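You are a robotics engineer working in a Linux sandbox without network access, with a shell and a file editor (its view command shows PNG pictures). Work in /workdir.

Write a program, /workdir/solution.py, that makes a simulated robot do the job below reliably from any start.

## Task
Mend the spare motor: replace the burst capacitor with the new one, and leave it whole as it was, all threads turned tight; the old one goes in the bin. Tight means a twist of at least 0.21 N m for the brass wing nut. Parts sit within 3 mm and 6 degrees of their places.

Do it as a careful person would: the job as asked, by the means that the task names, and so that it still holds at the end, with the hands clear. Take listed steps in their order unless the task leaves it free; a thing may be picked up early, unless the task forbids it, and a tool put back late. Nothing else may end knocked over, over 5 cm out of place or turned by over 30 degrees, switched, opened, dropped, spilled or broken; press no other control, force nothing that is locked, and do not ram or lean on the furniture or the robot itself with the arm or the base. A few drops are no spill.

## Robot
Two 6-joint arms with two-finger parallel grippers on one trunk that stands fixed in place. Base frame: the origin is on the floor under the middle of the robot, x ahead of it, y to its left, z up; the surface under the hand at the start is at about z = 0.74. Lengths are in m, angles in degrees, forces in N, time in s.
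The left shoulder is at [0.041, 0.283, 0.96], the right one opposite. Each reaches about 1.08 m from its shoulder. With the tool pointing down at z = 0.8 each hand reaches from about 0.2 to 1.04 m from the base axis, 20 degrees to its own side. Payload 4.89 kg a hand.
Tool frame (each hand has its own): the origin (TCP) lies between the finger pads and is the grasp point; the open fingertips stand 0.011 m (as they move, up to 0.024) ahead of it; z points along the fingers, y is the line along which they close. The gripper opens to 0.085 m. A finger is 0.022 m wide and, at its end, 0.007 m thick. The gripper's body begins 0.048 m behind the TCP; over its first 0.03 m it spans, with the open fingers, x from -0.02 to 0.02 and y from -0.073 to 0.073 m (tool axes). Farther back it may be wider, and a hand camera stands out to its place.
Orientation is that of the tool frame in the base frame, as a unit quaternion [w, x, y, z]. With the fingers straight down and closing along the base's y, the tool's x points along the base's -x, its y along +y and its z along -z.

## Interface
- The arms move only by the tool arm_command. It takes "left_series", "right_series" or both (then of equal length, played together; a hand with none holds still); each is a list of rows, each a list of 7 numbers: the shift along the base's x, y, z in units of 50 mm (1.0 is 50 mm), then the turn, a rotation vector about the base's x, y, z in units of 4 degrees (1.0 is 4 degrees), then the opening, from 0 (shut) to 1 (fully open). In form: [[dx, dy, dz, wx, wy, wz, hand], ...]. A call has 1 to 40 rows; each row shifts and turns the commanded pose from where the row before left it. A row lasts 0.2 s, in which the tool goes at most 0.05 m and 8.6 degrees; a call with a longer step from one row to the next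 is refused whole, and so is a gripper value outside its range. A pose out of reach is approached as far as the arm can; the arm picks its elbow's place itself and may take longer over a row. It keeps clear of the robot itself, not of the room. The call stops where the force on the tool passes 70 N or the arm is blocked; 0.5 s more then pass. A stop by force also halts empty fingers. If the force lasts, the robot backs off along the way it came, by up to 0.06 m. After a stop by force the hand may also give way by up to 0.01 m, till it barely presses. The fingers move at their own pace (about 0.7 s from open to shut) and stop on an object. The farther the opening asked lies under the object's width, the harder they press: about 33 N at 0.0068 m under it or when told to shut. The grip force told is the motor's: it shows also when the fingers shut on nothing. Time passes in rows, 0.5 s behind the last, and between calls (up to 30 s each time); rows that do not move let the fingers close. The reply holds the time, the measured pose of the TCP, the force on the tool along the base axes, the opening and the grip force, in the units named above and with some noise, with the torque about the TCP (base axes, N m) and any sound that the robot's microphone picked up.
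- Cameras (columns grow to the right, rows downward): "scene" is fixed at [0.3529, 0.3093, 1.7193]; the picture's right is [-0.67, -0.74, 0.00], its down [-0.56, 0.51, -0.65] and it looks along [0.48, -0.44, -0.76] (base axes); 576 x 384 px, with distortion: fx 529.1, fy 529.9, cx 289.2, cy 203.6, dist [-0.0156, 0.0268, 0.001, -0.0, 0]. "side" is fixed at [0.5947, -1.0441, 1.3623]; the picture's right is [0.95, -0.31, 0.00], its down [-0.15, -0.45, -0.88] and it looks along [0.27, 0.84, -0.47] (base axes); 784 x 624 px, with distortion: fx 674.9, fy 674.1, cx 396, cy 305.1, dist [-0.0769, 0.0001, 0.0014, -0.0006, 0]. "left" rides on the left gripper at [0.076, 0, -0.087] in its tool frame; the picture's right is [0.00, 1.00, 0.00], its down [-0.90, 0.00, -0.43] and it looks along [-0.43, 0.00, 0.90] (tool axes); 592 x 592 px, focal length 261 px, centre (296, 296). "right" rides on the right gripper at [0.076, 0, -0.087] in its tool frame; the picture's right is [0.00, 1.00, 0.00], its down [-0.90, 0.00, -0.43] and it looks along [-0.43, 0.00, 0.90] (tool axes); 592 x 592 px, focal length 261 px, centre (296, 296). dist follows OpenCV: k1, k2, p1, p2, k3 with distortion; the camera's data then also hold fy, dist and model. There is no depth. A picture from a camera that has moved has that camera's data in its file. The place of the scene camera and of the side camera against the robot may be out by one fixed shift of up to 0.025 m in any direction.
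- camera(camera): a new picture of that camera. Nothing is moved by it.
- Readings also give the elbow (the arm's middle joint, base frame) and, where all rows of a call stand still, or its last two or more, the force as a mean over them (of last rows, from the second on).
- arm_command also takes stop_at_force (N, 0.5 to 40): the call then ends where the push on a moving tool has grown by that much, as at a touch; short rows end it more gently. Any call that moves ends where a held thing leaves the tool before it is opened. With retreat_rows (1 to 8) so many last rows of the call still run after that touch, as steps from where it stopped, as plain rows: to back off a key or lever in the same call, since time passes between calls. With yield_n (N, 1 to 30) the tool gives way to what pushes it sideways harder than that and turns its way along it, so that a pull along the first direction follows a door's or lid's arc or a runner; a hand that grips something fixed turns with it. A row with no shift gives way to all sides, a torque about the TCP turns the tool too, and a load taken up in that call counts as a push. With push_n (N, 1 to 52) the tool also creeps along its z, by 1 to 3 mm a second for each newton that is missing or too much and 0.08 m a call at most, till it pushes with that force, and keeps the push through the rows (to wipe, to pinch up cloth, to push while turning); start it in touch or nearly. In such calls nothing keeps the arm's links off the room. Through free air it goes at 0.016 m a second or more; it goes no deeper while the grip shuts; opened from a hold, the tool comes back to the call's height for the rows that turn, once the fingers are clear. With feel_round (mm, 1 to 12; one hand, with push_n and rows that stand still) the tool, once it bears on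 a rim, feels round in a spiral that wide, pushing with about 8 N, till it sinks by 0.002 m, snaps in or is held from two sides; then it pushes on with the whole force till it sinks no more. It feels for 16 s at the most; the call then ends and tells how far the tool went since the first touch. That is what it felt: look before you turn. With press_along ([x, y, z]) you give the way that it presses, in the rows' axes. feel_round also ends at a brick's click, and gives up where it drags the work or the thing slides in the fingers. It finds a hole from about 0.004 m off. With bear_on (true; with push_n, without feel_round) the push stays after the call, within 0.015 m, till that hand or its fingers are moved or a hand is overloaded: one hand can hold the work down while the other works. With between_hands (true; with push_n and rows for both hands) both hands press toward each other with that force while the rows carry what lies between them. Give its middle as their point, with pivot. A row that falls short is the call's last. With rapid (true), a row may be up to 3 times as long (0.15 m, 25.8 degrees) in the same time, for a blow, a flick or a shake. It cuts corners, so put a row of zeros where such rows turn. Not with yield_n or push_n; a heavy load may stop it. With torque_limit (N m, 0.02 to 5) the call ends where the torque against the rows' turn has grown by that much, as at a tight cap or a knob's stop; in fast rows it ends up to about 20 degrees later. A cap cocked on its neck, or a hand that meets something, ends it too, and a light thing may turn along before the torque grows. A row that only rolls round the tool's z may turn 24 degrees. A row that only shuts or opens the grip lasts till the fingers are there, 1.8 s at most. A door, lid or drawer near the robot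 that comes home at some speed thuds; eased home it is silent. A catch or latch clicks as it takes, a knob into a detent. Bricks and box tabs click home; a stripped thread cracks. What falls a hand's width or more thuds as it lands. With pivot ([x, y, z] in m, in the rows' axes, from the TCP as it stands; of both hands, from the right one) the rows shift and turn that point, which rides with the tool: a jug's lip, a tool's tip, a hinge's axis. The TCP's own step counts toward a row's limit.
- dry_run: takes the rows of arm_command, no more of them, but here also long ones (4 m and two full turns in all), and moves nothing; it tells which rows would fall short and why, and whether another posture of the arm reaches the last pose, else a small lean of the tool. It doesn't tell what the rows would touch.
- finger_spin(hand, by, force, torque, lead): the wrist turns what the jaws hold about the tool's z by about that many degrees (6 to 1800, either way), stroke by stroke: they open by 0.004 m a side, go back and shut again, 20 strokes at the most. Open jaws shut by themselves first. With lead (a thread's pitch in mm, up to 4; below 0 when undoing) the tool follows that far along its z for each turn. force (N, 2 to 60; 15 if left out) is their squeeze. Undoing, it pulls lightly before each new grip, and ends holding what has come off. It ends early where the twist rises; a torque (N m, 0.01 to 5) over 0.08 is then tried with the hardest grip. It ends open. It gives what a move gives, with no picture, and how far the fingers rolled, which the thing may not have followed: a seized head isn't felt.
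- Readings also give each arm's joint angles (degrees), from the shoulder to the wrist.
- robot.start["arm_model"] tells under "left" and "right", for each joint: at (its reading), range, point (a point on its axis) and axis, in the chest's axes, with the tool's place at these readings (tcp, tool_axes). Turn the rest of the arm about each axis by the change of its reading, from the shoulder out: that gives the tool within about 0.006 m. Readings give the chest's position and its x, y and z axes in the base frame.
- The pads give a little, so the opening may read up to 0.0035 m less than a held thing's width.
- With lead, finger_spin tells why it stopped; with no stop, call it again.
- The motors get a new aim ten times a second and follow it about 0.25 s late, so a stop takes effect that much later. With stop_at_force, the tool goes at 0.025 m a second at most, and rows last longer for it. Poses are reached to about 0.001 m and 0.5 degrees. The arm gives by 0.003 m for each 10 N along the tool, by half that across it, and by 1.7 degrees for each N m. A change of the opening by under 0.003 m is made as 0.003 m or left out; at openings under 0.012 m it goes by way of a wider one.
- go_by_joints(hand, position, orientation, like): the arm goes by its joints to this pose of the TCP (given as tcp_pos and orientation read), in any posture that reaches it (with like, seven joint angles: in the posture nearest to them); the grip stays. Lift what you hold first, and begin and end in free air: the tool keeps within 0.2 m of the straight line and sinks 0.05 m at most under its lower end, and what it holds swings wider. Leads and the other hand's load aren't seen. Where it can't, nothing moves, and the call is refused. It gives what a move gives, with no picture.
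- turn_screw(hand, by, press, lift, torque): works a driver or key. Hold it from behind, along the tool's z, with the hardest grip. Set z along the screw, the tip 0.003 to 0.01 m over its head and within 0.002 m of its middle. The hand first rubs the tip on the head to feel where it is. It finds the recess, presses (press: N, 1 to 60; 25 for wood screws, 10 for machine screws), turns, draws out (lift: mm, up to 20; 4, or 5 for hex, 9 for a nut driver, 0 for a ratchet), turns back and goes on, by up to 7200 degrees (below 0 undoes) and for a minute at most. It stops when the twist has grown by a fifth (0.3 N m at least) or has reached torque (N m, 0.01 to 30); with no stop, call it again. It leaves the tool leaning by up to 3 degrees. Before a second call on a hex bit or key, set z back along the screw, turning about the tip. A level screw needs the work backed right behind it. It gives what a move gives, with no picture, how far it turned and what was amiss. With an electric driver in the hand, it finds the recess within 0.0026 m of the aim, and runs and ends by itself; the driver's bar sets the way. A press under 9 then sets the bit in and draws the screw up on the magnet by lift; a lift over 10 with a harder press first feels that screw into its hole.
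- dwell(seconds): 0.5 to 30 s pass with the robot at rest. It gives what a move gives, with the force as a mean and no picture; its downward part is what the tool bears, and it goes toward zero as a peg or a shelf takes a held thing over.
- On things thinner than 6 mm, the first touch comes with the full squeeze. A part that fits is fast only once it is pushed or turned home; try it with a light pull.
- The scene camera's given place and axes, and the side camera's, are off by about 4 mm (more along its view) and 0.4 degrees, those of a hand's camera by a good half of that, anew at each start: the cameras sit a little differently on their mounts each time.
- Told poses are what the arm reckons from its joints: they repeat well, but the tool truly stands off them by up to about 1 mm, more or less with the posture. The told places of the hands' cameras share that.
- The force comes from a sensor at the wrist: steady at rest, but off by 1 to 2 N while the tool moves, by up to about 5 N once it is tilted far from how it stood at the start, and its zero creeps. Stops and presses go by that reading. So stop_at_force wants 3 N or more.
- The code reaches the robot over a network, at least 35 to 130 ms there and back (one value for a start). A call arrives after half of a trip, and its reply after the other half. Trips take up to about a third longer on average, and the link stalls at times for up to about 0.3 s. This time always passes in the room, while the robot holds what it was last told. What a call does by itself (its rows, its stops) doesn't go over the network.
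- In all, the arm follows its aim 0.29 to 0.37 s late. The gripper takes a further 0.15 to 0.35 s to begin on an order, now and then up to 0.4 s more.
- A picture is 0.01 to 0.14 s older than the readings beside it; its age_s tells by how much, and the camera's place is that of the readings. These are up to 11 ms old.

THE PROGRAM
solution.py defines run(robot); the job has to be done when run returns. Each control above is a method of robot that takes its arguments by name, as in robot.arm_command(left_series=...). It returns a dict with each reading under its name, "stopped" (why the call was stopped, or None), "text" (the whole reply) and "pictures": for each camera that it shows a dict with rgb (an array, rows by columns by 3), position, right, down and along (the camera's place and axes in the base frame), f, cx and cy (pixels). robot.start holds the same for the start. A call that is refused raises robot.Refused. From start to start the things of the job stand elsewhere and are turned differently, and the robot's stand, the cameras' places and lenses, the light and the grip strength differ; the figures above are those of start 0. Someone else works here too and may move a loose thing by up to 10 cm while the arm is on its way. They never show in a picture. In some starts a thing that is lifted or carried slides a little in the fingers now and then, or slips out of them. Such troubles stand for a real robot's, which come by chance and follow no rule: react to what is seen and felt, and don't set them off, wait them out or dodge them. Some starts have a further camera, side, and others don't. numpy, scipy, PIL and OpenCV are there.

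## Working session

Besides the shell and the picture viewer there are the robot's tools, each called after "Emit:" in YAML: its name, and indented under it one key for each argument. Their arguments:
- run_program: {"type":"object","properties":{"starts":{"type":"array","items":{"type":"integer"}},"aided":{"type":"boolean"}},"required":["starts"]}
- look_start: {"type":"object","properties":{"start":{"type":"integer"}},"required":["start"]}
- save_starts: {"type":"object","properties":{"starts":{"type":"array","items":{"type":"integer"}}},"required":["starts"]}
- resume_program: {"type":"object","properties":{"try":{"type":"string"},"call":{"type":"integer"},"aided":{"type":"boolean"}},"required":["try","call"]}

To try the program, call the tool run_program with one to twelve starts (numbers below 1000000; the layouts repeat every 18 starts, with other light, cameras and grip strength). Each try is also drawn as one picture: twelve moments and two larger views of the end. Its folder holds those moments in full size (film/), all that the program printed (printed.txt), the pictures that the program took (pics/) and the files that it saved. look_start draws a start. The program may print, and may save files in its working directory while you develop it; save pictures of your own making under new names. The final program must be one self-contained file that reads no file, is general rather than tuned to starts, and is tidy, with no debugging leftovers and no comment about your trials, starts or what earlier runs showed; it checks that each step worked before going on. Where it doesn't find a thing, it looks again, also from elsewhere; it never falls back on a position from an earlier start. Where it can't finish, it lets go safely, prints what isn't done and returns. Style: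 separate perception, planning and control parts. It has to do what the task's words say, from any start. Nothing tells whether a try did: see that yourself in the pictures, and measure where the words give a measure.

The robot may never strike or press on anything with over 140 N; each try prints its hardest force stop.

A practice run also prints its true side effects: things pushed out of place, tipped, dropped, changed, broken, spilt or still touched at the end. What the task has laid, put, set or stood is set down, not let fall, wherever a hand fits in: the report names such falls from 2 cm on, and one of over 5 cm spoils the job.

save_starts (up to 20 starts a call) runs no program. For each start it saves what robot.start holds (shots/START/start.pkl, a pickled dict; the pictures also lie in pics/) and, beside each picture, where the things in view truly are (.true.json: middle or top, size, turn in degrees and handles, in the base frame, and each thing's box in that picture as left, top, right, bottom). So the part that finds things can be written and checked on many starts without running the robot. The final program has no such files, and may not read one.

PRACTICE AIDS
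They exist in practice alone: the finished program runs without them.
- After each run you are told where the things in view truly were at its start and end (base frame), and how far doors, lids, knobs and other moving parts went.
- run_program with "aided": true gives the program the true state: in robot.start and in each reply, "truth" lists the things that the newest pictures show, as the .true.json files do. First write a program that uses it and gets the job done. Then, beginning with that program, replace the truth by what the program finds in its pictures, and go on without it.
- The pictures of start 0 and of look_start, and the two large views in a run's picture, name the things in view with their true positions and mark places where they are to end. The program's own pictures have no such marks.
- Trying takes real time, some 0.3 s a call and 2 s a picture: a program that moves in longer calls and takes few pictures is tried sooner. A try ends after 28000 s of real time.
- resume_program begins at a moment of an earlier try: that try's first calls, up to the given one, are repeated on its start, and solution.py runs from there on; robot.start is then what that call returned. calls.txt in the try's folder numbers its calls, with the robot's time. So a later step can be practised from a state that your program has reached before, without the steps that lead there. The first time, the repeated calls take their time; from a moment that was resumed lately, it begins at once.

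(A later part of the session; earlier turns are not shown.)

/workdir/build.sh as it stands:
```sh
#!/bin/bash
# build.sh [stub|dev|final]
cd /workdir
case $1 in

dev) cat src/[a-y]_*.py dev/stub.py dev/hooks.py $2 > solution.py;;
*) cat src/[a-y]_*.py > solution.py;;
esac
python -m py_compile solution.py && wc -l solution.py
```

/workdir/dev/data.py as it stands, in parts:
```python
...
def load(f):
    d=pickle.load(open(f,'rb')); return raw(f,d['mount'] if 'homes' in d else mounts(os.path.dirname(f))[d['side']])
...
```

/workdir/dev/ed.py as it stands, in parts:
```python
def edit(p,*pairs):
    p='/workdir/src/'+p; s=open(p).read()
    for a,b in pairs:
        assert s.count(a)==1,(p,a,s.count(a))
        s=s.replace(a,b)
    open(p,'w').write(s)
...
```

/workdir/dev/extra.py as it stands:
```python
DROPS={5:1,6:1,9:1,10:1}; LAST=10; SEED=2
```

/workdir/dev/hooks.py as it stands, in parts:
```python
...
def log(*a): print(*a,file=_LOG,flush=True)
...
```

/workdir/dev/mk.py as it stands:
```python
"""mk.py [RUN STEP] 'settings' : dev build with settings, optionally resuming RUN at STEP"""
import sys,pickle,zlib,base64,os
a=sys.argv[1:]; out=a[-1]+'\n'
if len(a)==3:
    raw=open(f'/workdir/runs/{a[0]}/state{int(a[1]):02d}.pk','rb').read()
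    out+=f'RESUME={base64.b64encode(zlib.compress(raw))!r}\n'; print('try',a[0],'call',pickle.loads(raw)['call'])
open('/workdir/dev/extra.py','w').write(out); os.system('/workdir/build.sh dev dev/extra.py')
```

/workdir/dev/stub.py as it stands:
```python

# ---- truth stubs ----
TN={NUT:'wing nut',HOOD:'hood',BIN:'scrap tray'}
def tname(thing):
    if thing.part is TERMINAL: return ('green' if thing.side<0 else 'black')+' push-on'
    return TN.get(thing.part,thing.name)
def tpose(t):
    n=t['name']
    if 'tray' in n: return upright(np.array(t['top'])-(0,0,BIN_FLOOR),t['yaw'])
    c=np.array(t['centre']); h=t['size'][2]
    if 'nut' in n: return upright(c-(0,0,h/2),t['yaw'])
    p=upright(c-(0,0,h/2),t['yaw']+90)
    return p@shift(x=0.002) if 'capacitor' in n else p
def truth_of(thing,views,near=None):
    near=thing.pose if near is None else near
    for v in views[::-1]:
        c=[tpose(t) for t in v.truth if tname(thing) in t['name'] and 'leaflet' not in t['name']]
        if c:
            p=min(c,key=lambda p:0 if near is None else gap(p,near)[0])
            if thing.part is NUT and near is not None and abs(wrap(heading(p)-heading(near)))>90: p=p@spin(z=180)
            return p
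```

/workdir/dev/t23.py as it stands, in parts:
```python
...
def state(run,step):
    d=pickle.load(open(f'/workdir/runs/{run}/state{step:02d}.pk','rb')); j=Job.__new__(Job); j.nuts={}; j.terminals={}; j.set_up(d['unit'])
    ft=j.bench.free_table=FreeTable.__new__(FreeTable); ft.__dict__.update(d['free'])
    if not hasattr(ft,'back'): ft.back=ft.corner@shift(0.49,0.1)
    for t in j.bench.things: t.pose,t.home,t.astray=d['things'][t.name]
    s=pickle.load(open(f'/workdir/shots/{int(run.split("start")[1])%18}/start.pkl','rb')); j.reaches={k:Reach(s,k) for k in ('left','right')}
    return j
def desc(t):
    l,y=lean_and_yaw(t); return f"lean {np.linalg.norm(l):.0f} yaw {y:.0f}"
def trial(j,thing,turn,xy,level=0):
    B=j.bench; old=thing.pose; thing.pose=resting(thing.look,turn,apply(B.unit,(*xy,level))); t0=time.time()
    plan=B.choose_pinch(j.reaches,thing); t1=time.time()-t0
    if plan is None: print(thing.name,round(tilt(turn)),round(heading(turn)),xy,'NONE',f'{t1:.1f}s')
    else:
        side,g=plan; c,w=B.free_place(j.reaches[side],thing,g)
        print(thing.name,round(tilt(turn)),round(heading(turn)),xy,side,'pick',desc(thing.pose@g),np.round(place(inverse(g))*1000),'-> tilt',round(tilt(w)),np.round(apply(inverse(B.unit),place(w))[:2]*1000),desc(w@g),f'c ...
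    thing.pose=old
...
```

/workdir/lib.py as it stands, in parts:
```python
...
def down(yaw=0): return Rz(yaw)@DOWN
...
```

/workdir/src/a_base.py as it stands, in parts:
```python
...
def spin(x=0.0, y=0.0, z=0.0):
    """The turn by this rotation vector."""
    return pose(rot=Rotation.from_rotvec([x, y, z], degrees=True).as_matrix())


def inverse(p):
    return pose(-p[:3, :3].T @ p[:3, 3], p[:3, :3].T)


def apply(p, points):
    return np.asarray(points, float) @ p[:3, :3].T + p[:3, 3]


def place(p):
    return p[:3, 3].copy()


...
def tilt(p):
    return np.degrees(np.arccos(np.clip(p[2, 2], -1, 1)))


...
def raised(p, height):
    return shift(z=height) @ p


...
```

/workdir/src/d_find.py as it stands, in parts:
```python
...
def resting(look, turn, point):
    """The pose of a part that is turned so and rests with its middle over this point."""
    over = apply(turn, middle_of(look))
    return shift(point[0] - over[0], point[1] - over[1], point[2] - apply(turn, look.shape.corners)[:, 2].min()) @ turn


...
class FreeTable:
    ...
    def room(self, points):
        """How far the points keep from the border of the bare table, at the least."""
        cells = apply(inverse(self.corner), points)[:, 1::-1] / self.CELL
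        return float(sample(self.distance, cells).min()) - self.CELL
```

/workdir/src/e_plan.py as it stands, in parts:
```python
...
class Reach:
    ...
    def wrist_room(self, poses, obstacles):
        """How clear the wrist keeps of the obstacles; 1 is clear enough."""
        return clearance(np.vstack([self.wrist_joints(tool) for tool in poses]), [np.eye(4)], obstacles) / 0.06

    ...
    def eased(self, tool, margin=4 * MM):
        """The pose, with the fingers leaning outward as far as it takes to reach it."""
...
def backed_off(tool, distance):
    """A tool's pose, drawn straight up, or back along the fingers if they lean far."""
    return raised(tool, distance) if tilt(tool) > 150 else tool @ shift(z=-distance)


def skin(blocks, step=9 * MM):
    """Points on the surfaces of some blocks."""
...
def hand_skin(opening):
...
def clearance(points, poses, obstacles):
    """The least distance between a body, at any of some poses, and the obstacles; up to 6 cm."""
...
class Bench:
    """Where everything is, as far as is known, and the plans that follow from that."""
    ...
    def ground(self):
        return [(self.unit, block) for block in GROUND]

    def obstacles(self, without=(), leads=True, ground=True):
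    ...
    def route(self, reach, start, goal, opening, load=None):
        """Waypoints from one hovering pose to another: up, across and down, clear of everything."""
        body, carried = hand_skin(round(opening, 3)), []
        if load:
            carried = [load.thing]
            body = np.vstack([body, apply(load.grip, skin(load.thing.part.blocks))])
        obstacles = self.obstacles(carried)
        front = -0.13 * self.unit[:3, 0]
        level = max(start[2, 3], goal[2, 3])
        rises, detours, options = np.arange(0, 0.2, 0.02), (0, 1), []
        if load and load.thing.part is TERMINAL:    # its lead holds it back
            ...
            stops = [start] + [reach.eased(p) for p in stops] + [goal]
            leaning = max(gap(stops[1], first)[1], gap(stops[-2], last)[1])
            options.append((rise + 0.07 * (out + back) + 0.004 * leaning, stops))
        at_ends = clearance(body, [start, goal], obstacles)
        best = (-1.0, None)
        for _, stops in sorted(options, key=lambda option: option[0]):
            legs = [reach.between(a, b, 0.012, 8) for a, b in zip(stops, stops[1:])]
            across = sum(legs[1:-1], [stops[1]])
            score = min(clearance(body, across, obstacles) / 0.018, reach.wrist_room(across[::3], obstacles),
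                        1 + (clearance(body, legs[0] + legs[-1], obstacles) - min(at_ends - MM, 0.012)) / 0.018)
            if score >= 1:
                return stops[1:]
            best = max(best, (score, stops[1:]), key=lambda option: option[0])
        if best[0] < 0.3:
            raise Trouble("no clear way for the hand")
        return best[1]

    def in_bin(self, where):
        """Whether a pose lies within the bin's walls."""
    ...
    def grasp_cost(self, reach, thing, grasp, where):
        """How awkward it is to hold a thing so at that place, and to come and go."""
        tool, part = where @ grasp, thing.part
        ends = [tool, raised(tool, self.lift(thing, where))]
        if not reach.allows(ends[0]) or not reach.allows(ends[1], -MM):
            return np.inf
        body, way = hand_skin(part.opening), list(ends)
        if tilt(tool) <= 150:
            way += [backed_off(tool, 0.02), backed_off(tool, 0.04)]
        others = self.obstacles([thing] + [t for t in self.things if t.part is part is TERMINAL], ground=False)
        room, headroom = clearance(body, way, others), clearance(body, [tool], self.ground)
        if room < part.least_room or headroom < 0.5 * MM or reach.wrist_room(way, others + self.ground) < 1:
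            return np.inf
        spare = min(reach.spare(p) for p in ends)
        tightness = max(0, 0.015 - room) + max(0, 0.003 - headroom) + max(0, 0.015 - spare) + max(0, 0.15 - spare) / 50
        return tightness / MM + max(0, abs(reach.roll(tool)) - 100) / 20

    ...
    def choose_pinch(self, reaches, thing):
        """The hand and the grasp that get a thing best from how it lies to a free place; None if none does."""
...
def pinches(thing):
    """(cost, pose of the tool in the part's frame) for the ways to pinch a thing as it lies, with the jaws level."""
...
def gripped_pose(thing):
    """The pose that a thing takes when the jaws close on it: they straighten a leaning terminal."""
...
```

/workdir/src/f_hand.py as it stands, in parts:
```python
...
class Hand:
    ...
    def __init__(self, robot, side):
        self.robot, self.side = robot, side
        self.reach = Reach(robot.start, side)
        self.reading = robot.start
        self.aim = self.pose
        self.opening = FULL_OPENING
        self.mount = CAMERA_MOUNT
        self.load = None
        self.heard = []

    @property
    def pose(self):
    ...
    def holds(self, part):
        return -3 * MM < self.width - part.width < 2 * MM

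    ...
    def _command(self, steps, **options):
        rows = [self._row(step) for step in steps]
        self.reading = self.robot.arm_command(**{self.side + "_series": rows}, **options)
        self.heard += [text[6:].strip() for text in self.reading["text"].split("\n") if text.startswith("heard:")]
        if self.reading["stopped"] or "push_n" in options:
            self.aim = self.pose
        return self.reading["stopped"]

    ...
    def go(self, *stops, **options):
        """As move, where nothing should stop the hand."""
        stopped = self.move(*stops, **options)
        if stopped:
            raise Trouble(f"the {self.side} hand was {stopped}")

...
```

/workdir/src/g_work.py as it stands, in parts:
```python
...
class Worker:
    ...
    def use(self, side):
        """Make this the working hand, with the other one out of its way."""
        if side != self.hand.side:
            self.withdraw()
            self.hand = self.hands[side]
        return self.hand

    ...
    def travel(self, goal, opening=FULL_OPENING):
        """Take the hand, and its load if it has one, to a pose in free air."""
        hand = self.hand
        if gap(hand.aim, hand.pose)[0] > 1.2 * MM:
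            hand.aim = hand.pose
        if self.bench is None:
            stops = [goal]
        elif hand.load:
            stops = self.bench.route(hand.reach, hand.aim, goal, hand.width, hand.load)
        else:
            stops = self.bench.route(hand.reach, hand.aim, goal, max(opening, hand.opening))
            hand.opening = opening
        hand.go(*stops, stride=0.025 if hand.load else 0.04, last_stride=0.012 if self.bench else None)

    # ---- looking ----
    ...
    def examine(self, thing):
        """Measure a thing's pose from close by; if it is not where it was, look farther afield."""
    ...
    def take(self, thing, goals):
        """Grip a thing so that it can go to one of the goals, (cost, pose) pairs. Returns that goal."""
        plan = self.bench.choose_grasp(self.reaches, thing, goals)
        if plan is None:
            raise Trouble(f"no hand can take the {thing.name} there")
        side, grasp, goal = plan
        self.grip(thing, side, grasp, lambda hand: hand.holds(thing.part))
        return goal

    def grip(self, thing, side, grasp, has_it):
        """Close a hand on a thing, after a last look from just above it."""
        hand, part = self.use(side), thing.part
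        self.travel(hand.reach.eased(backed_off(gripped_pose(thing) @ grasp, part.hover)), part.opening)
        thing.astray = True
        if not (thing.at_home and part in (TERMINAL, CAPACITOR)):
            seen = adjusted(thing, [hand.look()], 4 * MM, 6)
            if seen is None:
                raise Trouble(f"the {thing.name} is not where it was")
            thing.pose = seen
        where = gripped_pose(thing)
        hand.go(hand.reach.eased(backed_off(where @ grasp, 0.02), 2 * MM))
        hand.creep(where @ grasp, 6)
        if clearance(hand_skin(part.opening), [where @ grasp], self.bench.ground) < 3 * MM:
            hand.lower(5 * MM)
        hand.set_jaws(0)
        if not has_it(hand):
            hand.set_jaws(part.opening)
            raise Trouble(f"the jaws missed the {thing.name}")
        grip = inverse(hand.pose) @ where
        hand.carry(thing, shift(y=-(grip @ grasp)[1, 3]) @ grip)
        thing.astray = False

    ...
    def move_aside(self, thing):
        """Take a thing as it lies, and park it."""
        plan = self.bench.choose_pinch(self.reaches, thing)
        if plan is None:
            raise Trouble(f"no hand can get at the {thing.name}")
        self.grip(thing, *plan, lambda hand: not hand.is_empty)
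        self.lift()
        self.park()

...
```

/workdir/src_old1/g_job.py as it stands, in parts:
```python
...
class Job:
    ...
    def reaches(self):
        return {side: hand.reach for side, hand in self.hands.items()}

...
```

```bash
cd /workdir && cat dev/t23.py; cat dev/ed.py; cat dev/t33.py; sed -n 1,60p dev/data.py
```

```text
exec(open('/workdir/dev/data.py').read())
def state(run,step):
    d=pickle.load(open(f'/workdir/runs/{run}/state{step:02d}.pk','rb')); j=Job.__new__(Job); j.nuts={}; j.terminals={}; j.set_up(d['unit'])
    ft=j.bench.free_table=FreeTable.__new__(FreeTable); ft.__dict__.update(d['free'])
    if not hasattr(ft,'back'): ft.back=ft.corner@shift(0.49,0.1)
    for t in j.bench.things: t.pose,t.home,t.astray=d['things'][t.name]
    s=pickle.load(open(f'/workdir/shots/{int(run.split("start")[1])%18}/start.pkl','rb')); j.reaches={k:Reach(s,k) for k in ('left','right')}
    return j
def desc(t):
    l,y=lean_and_yaw(t); return f"lean {np.linalg.norm(l):.0f} yaw {y:.0f}"
def trial(j,thing,turn,xy,level=0):
    B=j.bench; old=thing.pose; thing.pose=resting(thing.look,turn,apply(B.unit,(*xy,level))); t0=time.time()
    plan=B.choose_pinch(j.reaches,thing); t1=time.time()-t0
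    if plan is None: print(thing.name,round(tilt(turn)),round(heading(turn)),xy,'NONE',f'{t1:.1f}s')
    else:
        side,g=plan; c,w=B.free_place(j.reaches[side],thing,g)
        print(thing.name,round(tilt(turn)),round(heading(turn)),xy,side,'pick',desc(thing.pose@g),np.round(place(inverse(g))*1000),'-> tilt',round(tilt(w)),np.round(apply(inverse(B.unit),place(w))[:2]*1000),desc(w@g),f'c={c:.0f} {t1:.1f}s')
    thing.pose=old
if __name__=='__main__':
    j=state('020_start15',11)
    for yaw in (0,130):
        for turn in (spin(x=90),spin(x=117),spin(x=90)@spin(z=20)): trial(j,j.nuts['right'],spin(z=yaw)@turn,(-0.11,-0.08))
    for yaw in (0,50,160):
        for turn in (spin(y=-133),spin(y=90),spin(x=90)): trial(j,j.hood,spin(z=yaw)@turn,(-0.05,-0.28))
    j=state('020_start15',8)
    for yaw in (0,100,200): trial(j,j.new,spin(z=yaw)@spin(y=90),(-0.12,-0.15))
    j=state('020_start15',5)
    for xy,yaw,lv in (((-0.025,-0.091),54,0.02),((-0.002,-0.043),7,0.023)): trial(j,j.terminals['right'],spin(z=yaw)@spin(y=-90),xy,lv)
    for xy,yaw,lv in (((-0.022,0.107),-52,0.02),((-0.019,0.04),-28,0.023)): trial(j,j.terminals['left'],spin(z=yaw)@spin(y=-90),xy,lv)
def edit(p,*pairs):
    p='/workdir/src/'+p; s=open(p).read()
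    for a,b in pairs:
        assert s.count(a)==1,(p,a,s.count(a))
        s=s.replace(a,b)
    open(p,'w').write(s)
def cut(p,a,b,new):
    p='/workdir/src/'+p; s=open(p).read(); i=s.index(a); j=s.index(b,i) if b else len(s); open(p,'w').write(s[:i]+new+s[j:])
__name__='x'
exec(open('/workdir/dev/t23.py').read())
for run in ('042_start9','042_start11','042_start12'):
    j=state(run,5); B=j.bench; print(run)
    for t in j.terminals.values():
        for xy,yaw in (((0.02,0.128),-28),((-0.0,0.128),-28),((-0.025,0.128),-28),((-0.025,0.128),-15)):
            trial(j,t,spin(z=yaw*t.side)@spin(y=-92),(xy[0],xy[1]*t.side),0.02)
exec(open('/workdir/dev/common.py').read())
exec(open('/workdir/dev/stub.py').read())
def runs(pat): return sorted(r for r in glob.glob(f'/workdir/runs/{pat}_start*') if glob.glob(r+'/v001*.pkl'))
RUNS=runs('01[5-7]')
def raw(f,mount=CAMERA_MOUNT):
    d=pickle.load(open(f,'rb')); im=cv2.imread(f[:-3]+'png')[:,:,::-1]
    v=View(dict(rgb=im,f=d['f'],cx=296,cy=296),d['tool'],mount,d['opening'])
    v.truth=d['truth']; v.d=d; v.name=f.split('/')[-2]+'/'+f.split('/')[-1][:-4]; return v
_M={}
def mounts(run):
    c=run+'/mounts.pkl'
    if run not in _M:
        if not os.path.exists(c):
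            m={}
            for f in sorted(glob.glob(run+'/v00[12]*.pkl')):
                v=raw(f); m[v.d['side']]=find_mount(v)
            pickle.dump(m,open(c,'wb'))
        _M[run]=pickle.load(open(c,'rb'))
    return _M[run]
def load(f):
    d=pickle.load(open(f,'rb')); return raw(f,d['mount'] if 'homes' in d else mounts(os.path.dirname(f))[d['side']])
def files(run,pat,thing=None):
    fs=sorted(glob.glob(run+'/v'+pat+'.pkl'))
    return [f for f in fs if thing is None or thing in (pickle.load(open(f,'rb'))['thing'] or '')]
def true(v,name,near=None):
    c=[t for t in v.truth if name in t['name'] and 'leaflet' not in t['name'] and 'lead' not in t['name']]
    if not c: return None
    t=min(c,key=lambda t:0 if near is None else gap(tpose(t),near)[0]); v.t=t
    return tpose(t)
def job_of(v):
    j=Job.__new__(Job); j.nuts={}; j.terminals={}; j.set_up(v.d['unit'])
    for t in j.bench.things:
        t.pose=v.d['known'][t.name]
        if 'homes' in v.d: t.home=v.d['homes'][t.name]
    j.by={t.name:t for t in j.bench.things}; j.thing=j.by.get(v.d['thing'])
    if j.thing: j.thing.astray=bool(v.d.get('astray'))
    return j
```

```bash
cd /workdir && cat > dev/t40.py <<'EOF'
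__name__='x'
exec(open('/workdir/dev/t23.py').read())
j=state('044_start12',70); B=j.bench; t=j.terminals['left']
t.pose=load('/workdir/runs/044_start12/v106_l_plug-examine.pkl').d['guess']
print(np.round(place(t.pose)*1000),tilt(t.pose))
t0=time.time(); plan=B.choose_pinch(j.reaches,t); print(time.time()-t0)
if plan:
    side,g=plan; reach=j.reaches[side]; goal=reach.eased(backed_off(gripped_pose(t)@g,0.03)); print(side,desc(goal),np.round(place(goal)*1000))
    body=hand_skin(0.085)
    for h in np.arange(0,0.16,0.02): print(round(h,2),round(clearance(body,[raised(goal,h)],B.obstacles())*1000,1),round(clearance(hand_skin(0.03),[raised(goal,h)],B.obstacles())*1000,1), B.reach if 0 else round(reach.wrist_room([raised(goal,h)],B.obstacles()),2))
EOF
./build.sh final >/dev/null; cat dev/common.py; python dev/t40.py
```

```text
import sys,pickle,glob,os,json,time
for _f in sorted(glob.glob('/workdir/src/[a-y]_*.py')): exec(compile(open(_f).read(),_f,'exec'))
np.set_printoptions(suppress=True,precision=2,linewidth=200)
def cam_pose(p): return pose(p['position'],np.array([p['right'],p['down'],p['along']]).T)
def draw(view,model,where,S=4,pad=15,masked=True,gamma=0.75,col=(0,255,255),extra=()):
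    e=model.edges_from(apply(inverse(where),view.eye)); px,n=edge_pixels(view,e,where)
    ok=view.shows(px)>0.9 if masked else np.ones(len(px),bool)
    inb=((px>0)&(px<view.size)).all(1)
    if not inb.any(): return np.zeros((50,50,3),np.uint8)
    lo=np.maximum(px[inb].min(0)-pad,0).astype(int); hi=np.minimum(px[inb].max(0)+pad,view.size).astype(int)
    im=(255*(view.rgb[lo[1]:hi[1],lo[0]:hi[0],::-1]/255.)**gamma).astype(np.uint8)
    im=cv2.resize(im,None,fx=S,fy=S,interpolation=cv2.INTER_CUBIC)
    for p,o in zip(px,ok):
        q=(p-lo+0.5)*S
        cv2.circle(im,(int(q[0]),int(q[1])),1 if S>2.5 else 0,col if o else (255,0,255),-1)
    return im
def sheet(ims,cols,out,cell=None,labels=None):
    if cell:
        ims=[cv2.resize(i,None,fx=min(cell[0]/i.shape[1],cell[1]/i.shape[0]),fy=min(cell[0]/i.shape[1],cell[1]/i.shape[0]),interpolation=cv2.INTER_AREA) for i in ims]
    h=max(i.shape[0] for i in ims); w=max(i.shape[1] for i in ims); rows=(len(ims)+cols-1)//cols
    M=np.zeros((rows*h,cols*w,3),np.uint8)
    for k,i in enumerate(ims):
        M[k//cols*h:k//cols*h+i.shape[0],k%cols*w:k%cols*w+i.shape[1]]=i
        if labels: cv2.putText(M,str(labels[k]),(k%cols*w+3,k//cols*h+12),0,0.42,(255,255,0),1)
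    cv2.imwrite('/workdir/v/'+out+'.png',M)
def vec(p): return np.r_[p[:3,3]*1000,Rotation.from_matrix(p[:3,:3]).as_rotvec(degrees=True)]
[850.   3. 746.] 63.530249079960655
3.920527219772339
right lean 59 yaw -115 [845. -30. 779.]
0.0 -21.0 -21.0 0.62
0.02 -21.0 -21.0 0.73
0.04 -18.0 -10.9 0.93
0.06 -12.0 -6.2 1.0
0.08 -6.2 -6.2 1.0
0.1 -4.2 -4.2 1.0
0.12 0.8 0.8 1.0
0.14 15.3 15.0 1.0
```

```bash
cd /workdir && cat > /tmp/e.py <<'EOF'
exec(open('/workdir/dev/ed.py').read())
edit('g_work.py',
("""        self.grip(thing, side, grasp, lambda hand: hand.holds(thing.part))
        return goal

    def grip(self, thing, side, grasp, has_it):
        \"\"\"Close a hand on a thing, after a last look from just above it.\"\"\"
        hand, part = self.use(side), thing.part
        self.travel(hand.reach.eased(backed_off(gripped_pose(thing) @ grasp, part.hover)), part.opening)
""","""        self.grip(thing, side, grasp)
        return goal

    def grip(self, thing, side, grasp, pinch=False):
        \"\"\"Close a hand on a thing, after a last look from just above it. A pinch takes it just as it lies.\"\"\"
        hand, part = self.use(side), thing.part
        where = thing.pose if pinch else gripped_pose(thing)
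        self.travel(hand.reach.eased(backed_off(where @ grasp, part.hover)), part.opening)
"""),
("""        where = gripped_pose(thing)
        hand.go(hand.reach.eased(backed_off(where @ grasp, 0.02), 2 * MM))
""","""        where = thing.pose if pinch else gripped_pose(thing)
        hand.go(hand.reach.eased(backed_off(where @ grasp, 0.02), 2 * MM))
"""),
("        if not has_it(hand):\n","        if hand.is_empty or not (pinch or hand.holds(part)):\n"),
("        self.grip(thing, *plan, lambda hand: not hand.is_empty)\n","        self.grip(thing, *plan, pinch=True)\n"),
("""        \"\"\"Take the hand, and its load if it has one, to a pose in free air.\"\"\"
""","""        \"\"\"Take the hand, and its load if it has one, to a pose in free air; by feel if the way is tight.\"\"\"
"""),
("""            stops = [goal]
        elif hand.load:
            stops = self.bench.route(hand.reach, hand.aim, goal, hand.width, hand.load)
        else:
            stops = self.bench.route(hand.reach, hand.aim, goal, max(opening, hand.opening))
            hand.opening = opening
        hand.go(*stops, stride=0.025 if hand.load else 0.04, last_stride=0.012 if self.bench else None)
""","""            return hand.go(goal, stride=0.04)
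        stops, is_wide = self.bench.route(hand.reach, hand.aim, goal, hand.width if hand.load else max(opening, hand.opening), hand.load)
        if not hand.load:
            hand.opening = opening
        guard = {} if is_wide and not hand.has_bumped else {"stop_at_force": 20}
        hand.go(*stops, stride=0.025 if hand.load else 0.04, last_stride=0.012, **guard)
"""))
edit('f_hand.py',
("        self.heard = []\n","        self.heard = []\n        self.has_bumped = False\n"),
("""        if self.reading["stopped"] or "push_n" in options:
""","""        self.has_bumped |= "passed its limit" in (self.reading["stopped"] or "")
        if self.reading["stopped"] or "push_n" in options:
"""))
edit('e_plan.py',
("""        \"\"\"Waypoints from one hovering pose to another: up, across and down, clear of everything.\"\"\"
""","""        \"\"\"Waypoints from one hovering pose to another: up, across and down. Also tells if they leave ample room.\"\"\"
"""),
("""            score = min(clearance(body, across, obstacles) / 0.018, reach.wrist_room(across[::3], obstacles),
                        1 + (clearance(body, legs[0] + legs[-1], obstacles) - min(at_ends - MM, 0.012)) / 0.018)
            if score >= 1:
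                return stops[1:]
""","""            score = min(clearance(body, across, obstacles) / 0.018, reach.wrist_room(across[::3], obstacles),
                        1 + (clearance(body, legs[0] + legs[-1], obstacles) - min(at_ends - MM, 0.012)) / 0.012)
            if score >= 1:
                return stops[1:], at_ends > 2 * MM
"""),
("        return best[1]\n\n    def in_bin","        return best[1], False\n\n    def in_bin"),
("""            way += [backed_off(tool, 0.02), backed_off(tool, 0.04)]
""","""            way += [backed_off(tool, 0.02)] + [raised(backed_off(tool, 0.04), height) for height in np.arange(0, 0.15, 0.02)]
"""))
EOF
python /tmp/e.py && cat >> dev/hooks.py <<'EOF'
_route0=Bench.route
def _route(self,*a,**k):
    r=_route0(self,*a,**k)
    if not r[1]: log('  TIGHT route')
    return r
Bench.route=_route
EOF
python dev/t33.py 2>&1 | cut -c1-170 | head -30; python dev/t23.py | cut -c1-170
```

```text
042_start9
right terminal 92 28 (0.02, -0.128) right pick lean 20 yaw 28 [-15.  -0.  28.] -> tilt 90 [ -12. -130.] lean 18 yaw -0 c=83 7.9s
right terminal 92 28 (-0.0, -0.128) right pick lean 10 yaw 28 [-19.  -0.  24.] -> tilt 90 [ -12. -130.] lean 8 yaw -0 c=84 6.6s
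right terminal 92 28 (-0.025, -0.128) right pick lean 50 yaw 28 [-5.  0. 34.] -> tilt 15 [   1. -133.] lean 27 yaw -75 c=19 10.2s
right terminal 92 15 (-0.025, -0.128) right pick lean 50 yaw 15 [-5.  0. 34.] -> tilt 15 [   1. -133.] lean 27 yaw -75 c=19 10.3s
left terminal 92 -28 (0.02, 0.128) left pick lean 30 yaw -28 [-9.  0. 29.] -> tilt 15 [ -8. 132.] lean 47 yaw 45 c=32 10.4s
left terminal 92 -28 (-0.0, 0.128) left pick lean 30 yaw -28 [-9.  0. 29.] -> tilt 15 [ -8. 132.] lean 47 yaw 45 c=32 10.3s
left terminal 92 -28 (-0.025, 0.128) left pick lean 30 yaw -28 [-9. -0. 29.] -> tilt 15 [ -8. 132.] lean 47 yaw 45 c=32 9.1s
left terminal 92 -15 (-0.025, 0.128) left pick lean 30 yaw -15 [-9.  0. 29.] -> tilt 15 [ -8. 132.] lean 47 yaw 45 c=32 6.9s
042_start11
right terminal 92 28 (0.02, -0.128) right pick lean 50 yaw 28 [-5.  0. 34.] -> tilt 5 [   0. -131.] lean 37 yaw -75 c=17 6.3s
right terminal 92 28 (-0.0, -0.128) right pick lean 50 yaw 28 [-5.  0. 34.] -> tilt 5 [   0. -131.] lean 37 yaw -75 c=17 6.2s
right terminal 92 28 (-0.025, -0.128) right pick lean 50 yaw 28 [-5.  0. 34.] -> tilt 5 [   0. -131.] lean 37 yaw -75 c=17 5.3s
right terminal 92 15 (-0.025, -0.128) right pick lean 50 yaw 15 [-5.  0. 34.] -> tilt 5 [   0. -131.] lean 37 yaw -75 c=17 4.6s
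left terminal 92 -28 (0.02, 0.128) left pick lean 20 yaw -28 [-15.  -0.  28.] -> tilt 90 [-12. 130.] lean 18 yaw -0 c=83 9.5s
left terminal 92 -28 (-0.0, 0.128) left pick lean 20 yaw -28 [-10.  -0.  26.] -> tilt 90 [-12. 130.] lean 18 yaw -0 c=83 9.3s
left terminal 92 -28 (-0.025, 0.128) left pick lean 20 yaw -28 [-10.  -0.  26.] -> tilt 90 [-12. 130.] lean 18 yaw -0 c=83 7.5s
left terminal 92 -15 (-0.025, 0.128) left pick lean 50 yaw -15 [-5.  0. 34.] -> tilt 5 [ 15. 131.] lean 37 yaw 75 c=15 7.6s
042_start12
right terminal 92 28 (0.02, -0.128) right pick lean 30 yaw 28 [-9. -0. 29.] -> tilt 15 [  -8. -133.] lean 47 yaw -60 c=29 8.3s
right terminal 92 28 (-0.0, -0.128) right pick lean 30 yaw 28 [-9. -0. 29.] -> tilt 15 [  -8. -133.] lean 47 yaw -60 c=29 7.8s
right terminal 92 28 (-0.025, -0.128) right pick lean 30 yaw 28 [-9. -0. 29.] -> tilt 15 [  -8. -133.] lean 47 yaw -60 c=29 6.6s
right terminal 92 15 (-0.025, -0.128) right pick lean 30 yaw 15 [-9. -0. 29.] -> tilt 15 [  -8. -133.] lean 47 yaw -60 c=29 8.0s
left terminal 92 -28 (0.02, 0.128) right pick lean 20 yaw -28 [-15.  -0.  28.] -> tilt 90 [-12. 130.] lean 18 yaw -0 c=83 7.0s
left terminal 92 -28 (-0.0, 0.128) right pick lean 20 yaw -28 [-10.  -0.  26.] -> tilt 90 [-12. 130.] lean 18 yaw -0 c=83 7.0s
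left terminal 92 -28 (-0.025, 0.128) right pick lean 20 yaw -28 [-10.  -0.  26.] -> tilt 90 [-12. 130.] lean 18 yaw -0 c=83 6.1s
left terminal 92 -15 (-0.025, 0.128) left pick lean 40 yaw -15 [-11.   0.  35.] -> tilt 15 [ 16. 133.] lean 37 yaw 75 c=24 7.6s
right wing nut 90 0 (-0.11, -0.08) right pick lean 30 yaw -90 [ 6.  0. 26.] -> tilt 20 [-113.  -60.] lean 40 yaw -0 c=18 5.1s
right wing nut 117 0 (-0.11, -0.08) right pick lean 20 yaw 90 [-7.  0. 20.] -> tilt 90 [-101. -108.] lean 7 yaw 0 c=72 8.6s
right wing nut 90 20 (-0.11, -0.08) right pick lean 30 yaw -90 [ 6. -0. 26.] -> tilt 20 [-113.  -60.] lean 40 yaw 0 c=18 4.9s
right wing nut 90 130 (-0.11, -0.08) right pick lean 20 yaw 40 [ 7. -0. 23.] -> tilt 30 [-114.  -60.] lean 40 yaw -0 c=21 4.9s
right wing nut 117 130 (-0.11, -0.08) right pick lean 0 yaw 40 [20.  0. 14.] -> tilt 90 [-134.  -75.] lean 27 yaw -90 c=78 6.5s
right wing nut 90 150 (-0.11, -0.08) right pick lean 20 yaw 40 [ 7. -0. 23.] -> tilt 30 [-114.  -60.] lean 40 yaw -0 c=21 5.2s
hood 133 0 (-0.05, -0.28) right pick lean 0 yaw -0 [ -3. -73.   8.] -> tilt 90 [ -39. -289.] lean 43 yaw 45 c=87 5.5s
hood 90 0 (-0.05, -0.28) right pick lean 20 yaw 0 [55.  0. 31.] -> tilt 5 [-113. -264.] lean 65 yaw 0 c=26 5.0s
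hood 90 0 (-0.05, -0.28) right pick lean 30 yaw -90 [51.  0. 44.] -> tilt 10 [ -66. -308.] lean 50 yaw -45 c=32 14.5s
hood 133 50 (-0.05, -0.28) right pick lean 10 yaw 50 [ -1. -72.  12.] -> tilt 90 [ -65. -300.] lean 33 yaw 0 c=80 5.0s
hood 90 50 (-0.05, -0.28) right pick lean 30 yaw 50 [51.  0. 44.] -> tilt 0 [-110. -264.] lean 60 yaw 0 c=23 5.4s
hood 90 50 (-0.05, -0.28) right pick lean 30 yaw -40 [51.  0. 44.] -> tilt 10 [ -66. -308.] lean 50 yaw -45 c=32 13.5s
hood 133 160 (-0.05, -0.28) right pick lean 0 yaw 160 [-3. 72.  8.] -> tilt 90 [ -63. -371.] lean 43 yaw -45 c=89 6.4s
hood 90 160 (-0.05, -0.28) right pick lean 50 yaw -20 [-38.  -0.  60.] -> tilt 0 [-110. -264.] lean 40 yaw -0 c=30 19.7s
hood 90 160 (-0.05, -0.28) right pick lean 40 yaw 70 [45.  0. 53.] -> tilt 0 [ -62. -312.] lean 50 yaw -45 c=29 14.6s
new capacitor 90 0 (-0.12, -0.15) NONE 5.1s
new capacitor 90 100 (-0.12, -0.15) right pick lean 30 yaw 100 [56. -0. 43.] -> tilt 0 [-122.  144.] lean 60 yaw 0 c=16 2.7s
new capacitor 90 -160 (-0.12, -0.15) NONE 7.4s
right terminal 90 54 (-0.025, -0.091) right pick lean 20 yaw 54 [-15.  -0.  29.] -> tilt 90 [ -12. -130.] lean 20 yaw -0 c=103 6.9s
right terminal 90 7 (-0.002, -0.043) NONE 7.1s
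left terminal 90 -52 (-0.022, 0.107) left pick lean 50 yaw -52 [-5. -0. 35.] -> tilt 5 [ 15. 131.] lean 35 yaw 75 c=15 5.3s
left terminal 90 -28 (-0.019, 0.04) NONE 6.1s
```

```bash
cd /workdir && cat > dev/t41.py <<'EOF'
__name__='x'
exec(open('/workdir/dev/t23.py').read())
j=state('020_start15',8); B=j.bench
print({t.name:np.round(apply(inverse(B.unit),place(t.pose))*1000) for t in B.things})
for xy in ((-0.12,-0.15),(-0.12,0.14),(-0.1,0.25)):
  for yaw in (0,100,200):
    t=j.new; t.pose=resting(t.look,spin(z=yaw)@spin(y=90),apply(B.unit,(*xy,0)))
    opts=list(pinches(t)); ok=sum(np.isfinite(B.grasp_cost(r,t,g,t.pose)) for c,g in opts[::7] for r in j.reaches.values())
    print(xy,yaw,len(opts),ok,round(clearance(skin(t.part.blocks),[t.pose],B.obstacles([t],ground=False)+B.ground[1:])*1000))
    trial(j,j.new,spin(z=yaw)@spin(y=90),xy)
EOF
python dev/t41.py
```

```text
{'right wing nut': array([-130.,  -60.,    0.]), 'left wing nut': array([-130.,   60.,    0.]), 'right terminal': array([  15., -130.,   20.]), 'left terminal': array([ 15., 130.,  20.]), 'hood': array([ -99., -270.,    0.]), 'burst capacitor': array([ 19., 346.,   3.]), 'new capacitor': array([   4., -234.,   -1.]), 'bin': array([ 19., 346.,   0.])}
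(-0.12, -0.15) 0 644 0 20
new capacitor 90 0 (-0.12, -0.15) NONE 5.3s
(-0.12, -0.15) 100 644 81 -4
new capacitor 90 100 (-0.12, -0.15) right pick lean 30 yaw 100 [56. -0. 43.] -> tilt 0 [-122.  144.] lean 60 yaw 0 c=16 2.7s
(-0.12, -0.15) 200 644 0 18
new capacitor 90 -160 (-0.12, -0.15) NONE 7.1s
(-0.12, 0.14) 0 644 99 20
new capacitor 90 0 (-0.12, 0.14) left pick lean 30 yaw 0 [56.  0. 43.] -> tilt 0 [-122.  144.] lean 60 yaw 0 c=16 1.7s
(-0.12, 0.14) 100 644 101 23
new capacitor 90 100 (-0.12, 0.14) left pick lean 30 yaw 100 [56.  0. 43.] -> tilt 0 [-122.  144.] lean 60 yaw 0 c=16 3.0s
(-0.12, 0.14) 200 644 100 17
new capacitor 90 -160 (-0.12, 0.14) left pick lean 30 yaw -160 [56.  0. 43.] -> tilt 0 [-122.  144.] lean 60 yaw -0 c=16 4.6s
(-0.1, 0.25) 0 644 64 30
new capacitor 90 0 (-0.1, 0.25) left pick lean 20 yaw 0 [61.  0. 32.] -> tilt 5 [-114.  192.] lean 65 yaw 0 c=21 1.9s
(-0.1, 0.25) 100 644 78 52
new capacitor 90 100 (-0.1, 0.25) left pick lean 30 yaw 100 [56.  0. 43.] -> tilt 0 [-122.  144.] lean 60 yaw 0 c=16 2.9s
(-0.1, 0.25) 200 644 106 33
new capacitor 90 -160 (-0.1, 0.25) left pick lean 50 yaw -160 [42. -0. 60.] -> tilt 0 [-122.  144.] lean 40 yaw 0 c=11 3.3s
```

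```bash
cd /workdir && python dev/mk.py 'SEED=0'
```

```text
2128 solution.py
```

Emit:
run_program:
  starts: [198,199,200,201,202,203]
  aided: true

```text
start 198: the program ran to its end; ended at 1339 s after 511 calls; force stops 0; side effects: none; picture: runs/045_start198/film.png
truly, at the start (base frame, m): new capacitor middle [0.775, -0.314, 0.789], turned -133.0 degrees; green terminal hood middle [0.855, -0.1, 0.881], turned -90.0 degrees; brass wing nut middle [0.855, -0.044, 0.9], turned -90.0 degrees; brass wing nut middle [0.855, -0.156, 0.9], turned -90.0 degrees; burst capacitor middle [0.853, -0.1, 0.813], turned -90.0 degrees; scrap tray top [0.88, 0.193, 0.744], turned -54.0 degrees
truly, at the end (base frame, m): new capacitor middle [0.853, -0.1, 0.813], turned -90.0 degrees; green terminal hood middle [0.855, -0.101, 0.881], turned -90.0 degrees; brass wing nut middle [0.855, -0.044, 0.9], turned -95.0 degrees; brass wing nut middle [0.855, -0.156, 0.9], turned -104.0 degrees; burst capacitor middle [0.878, 0.195, 0.793], turned -45.0 degrees; scrap tray top [0.88, 0.193, 0.744], turned -54.0 degrees

start 199: the program ran to its end; ended at 1360 s after 536 calls; force stops 0; side effects: none; picture: runs/045_start199/film.png
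truly, at the start (base frame, m): new capacitor middle [0.736, -0.424, 0.789], turned 159.0 degrees; green terminal hood middle [0.855, -0.1, 0.881], turned -90.0 degrees; brass wing nut middle [0.855, -0.044, 0.9], turned -90.0 degrees; brass wing nut middle [0.855, -0.156, 0.9], turned -90.0 degrees; burst capacitor middle [0.853, -0.1, 0.813], turned -90.0 degrees; scrap tray top [0.835, 0.188, 0.744], turned -117.0 degrees; green motor lead middle [0.91, -0.155, 0.829]
truly, at the end (base frame, m): new capacitor middle [0.853, -0.101, 0.813], turned -90.0 degrees; green terminal hood middle [0.856, -0.101, 0.881], turned -90.0 degrees; brass wing nut middle [0.855, -0.044, 0.9], turned 89.0 degrees; brass wing nut middle [0.855, -0.156, 0.9], turned -102.0 degrees; burst capacitor middle [0.835, 0.187, 0.793], turned -90.0 degrees; scrap tray top [0.835, 0.188, 0.744], turned -117.0 degrees
  trouble: the right wing nut is not where it was 865

start 200: the program ran to its end; ended at 645 s after 276 calls; force stops 0; side effects: none; picture: runs/045_start200/film.png
truly, at the start (base frame, m): new capacitor middle [0.748, -0.175, 0.789], turned -61.0 degrees; green terminal hood middle [0.755, 0.0, 0.881], turned -90.0 degrees; brass wing nut middle [0.755, 0.056, 0.9], turned -90.0 degrees; brass wing nut middle [0.755, -0.056, 0.9], turned -90.0 degrees; burst capacitor middle [0.753, 0.0, 0.813], turned -90.0 degrees; scrap tray top [0.809, 0.324, 0.744], turned -87.0 degrees; green motor lead middle [0.81, -0.055, 0.829]; black motor lead middle [0.81, 0.054, 0.829]
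truly, at the end (base frame, m): new capacitor middle [0.748, -0.175, 0.789], turned -61.0 degrees; green terminal hood middle [0.645, -0.264, 0.773], turned -90.0 degrees; black push-on terminal middle [0.766, 0.131, 0.774], turned -105.0 degrees; green push-on terminal middle [0.724, -0.131, 0.774], turned -67.0 degrees; brass wing nut middle [0.633, 0.107, 0.749], turned 0.0 degrees; brass wing nut middle [0.633, -0.108, 0.749], turned 180.0 degrees; burst capacitor middle [0.614, -0.005, 0.789], turned -3.0 degrees; scrap tray top [0.809, 0.324, 0.744], turned -87.0 degrees
  trouble: the left hand was stopped in row 9 (left hand): the held thing left the tool; the commanded pose is now the me 550
  trouble: the left hand was stopped in row 3 (left hand): the force on the tool changed by as much as was asked; the com 571
  trouble: the left hand was stopped in row 3 (left hand): the force on the tool changed by as much as was asked; the com 577
  trouble: the left hand was stopped in row 3 (left hand): the force on the tool changed by as much as was asked; the com 584
  trouble: the left hand was stopped in row 3 (left hand): the force on the tool changed by as much as was asked; the com 590
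  trouble: the left hand was stopped in row 3 (left hand): the force on the tool changed by as much as was asked; the com 596
Stopped because the left hand was stopped in row 3 (left hand): the force on the tool changed by as much as was asked; the commanded pose now lies on the row's line, as far along as the tool got. Not done: put the burst capacitor in the bin; seat the new capacitor; push on the right terminal; push on the left terminal; put the hood back; tighten the right wing nut; tighten the left wing nut; check that both wing nuts stay tight.
  trouble: the left hand was stopped in row 3 (left hand): the force on the tool changed by as much as was asked; the com 603
  trouble: the left hand was stopped in row 3 (left hand): the force on the tool changed by as much as was asked; the com 609
  trouble: the left hand was stopped in row 3 (left hand): the force on the tool changed by as much as was asked; the com 616
  trouble: the left hand was stopped in row 3 (left hand): the force on the tool changed by as much as was asked; the com 622
  trouble: the left hand was stopped in row 3 (left hand): the force on the tool changed by as much as was asked; the com 628
  trouble: the left hand was stopped in row 3 (left hand): the force on the tool changed by as much as was asked; the com 635

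start 201: the program ran to its end; ended at 1416 s after 554 calls; force stops 0; side effects: none; picture: runs/045_start201/film.png
truly, at the start (base frame, m): new capacitor middle [0.647, -0.218, 0.789], turned 30.0 degrees; green terminal hood middle [0.755, -0.15, 0.881], turned -90.0 degrees; brass wing nut middle [0.755, -0.094, 0.9], turned -90.0 degrees; brass wing nut middle [0.755, -0.206, 0.9], turned -90.0 degrees; burst capacitor middle [0.753, -0.15, 0.813], turned -90.0 degrees; scrap tray top [0.689, 0.131, 0.744], turned -62.0 degrees; green motor lead middle [0.81, -0.205, 0.829]
truly, at the end (base frame, m): new capacitor middle [0.753, -0.151, 0.813], turned -92.0 degrees; green terminal hood middle [0.755, -0.151, 0.881], turned -90.0 degrees; black push-on terminal middle [0.755, -0.138, 0.866], turned -91.0 degrees; brass wing nut middle [0.755, -0.094, 0.9], turned -103.0 degrees; brass wing nut middle [0.755, -0.206, 0.9], turned -105.0 degrees; burst capacitor middle [0.701, 0.129, 0.793], turned -90.0 degrees; scrap tray top [0.689, 0.131, 0.744], turned -62.0 degrees; green motor lead middle [0.812, -0.201, 0.824]
  trouble: the hood is not where it was 810

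start 202: the program ran to its end; ended at 1393 s after 531 calls; force stops 0; side effects: none; picture: runs/045_start202/film.png
truly, at the start (base frame, m): new capacitor middle [0.8, -0.256, 0.789], turned -29.0 degrees; green terminal hood middle [0.755, -0.05, 0.881], turned -90.0 degrees; brass wing nut middle [0.755, 0.006, 0.9], turned -90.0 degrees; brass wing nut middle [0.755, -0.106, 0.9], turned -90.0 degrees; burst capacitor middle [0.753, -0.05, 0.813], turned -90.0 degrees; scrap tray top [0.838, 0.278, 0.744], turned -89.0 degrees; green motor lead middle [0.81, -0.105, 0.829]; black motor lead middle [0.81, 0.004, 0.829]
truly, at the end (base frame, m): new capacitor middle [0.753, -0.051, 0.813], turned -91.0 degrees; green terminal hood middle [0.755, -0.05, 0.881], turned -90.0 degrees; brass wing nut middle [0.755, 0.006, 0.9], turned 42.0 degrees; brass wing nut middle [0.755, -0.106, 0.9], turned -94.0 degrees; burst capacitor middle [0.837, 0.277, 0.793], turned -90.0 degrees; scrap tray top [0.838, 0.278, 0.744], turned -89.0 degrees

start 203: the program ran to its end; ended at 1384 s after 545 calls; force stops 0; side effects: none; picture: runs/045_start203/film.png
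truly, at the start (base frame, m): new capacitor middle [0.866, -0.262, 0.789], turned -113.0 degrees; green terminal hood middle [0.805, 0.0, 0.881], turned -90.0 degrees; brass wing nut middle [0.805, 0.056, 0.9], turned -90.0 degrees; brass wing nut middle [0.805, -0.056, 0.9], turned -90.0 degrees; burst capacitor middle [0.803, 0.0, 0.813], turned -90.0 degrees; scrap tray top [0.937, 0.271, 0.744], turned -113.0 degrees
truly, at the end (base frame, m): new capacitor middle [0.803, 0.0, 0.813], turned -89.0 degrees; green terminal hood middle [0.805, -0.001, 0.881], turned -90.0 degrees; brass wing nut middle [0.805, 0.056, 0.9], turned 45.0 degrees; brass wing nut middle [0.805, -0.056, 0.9], turned -97.0 degrees; burst capacitor middle [0.926, 0.284, 0.793], turned -90.0 degrees; scrap tray top [0.937, 0.271, 0.744], turned -113.0 degrees
```

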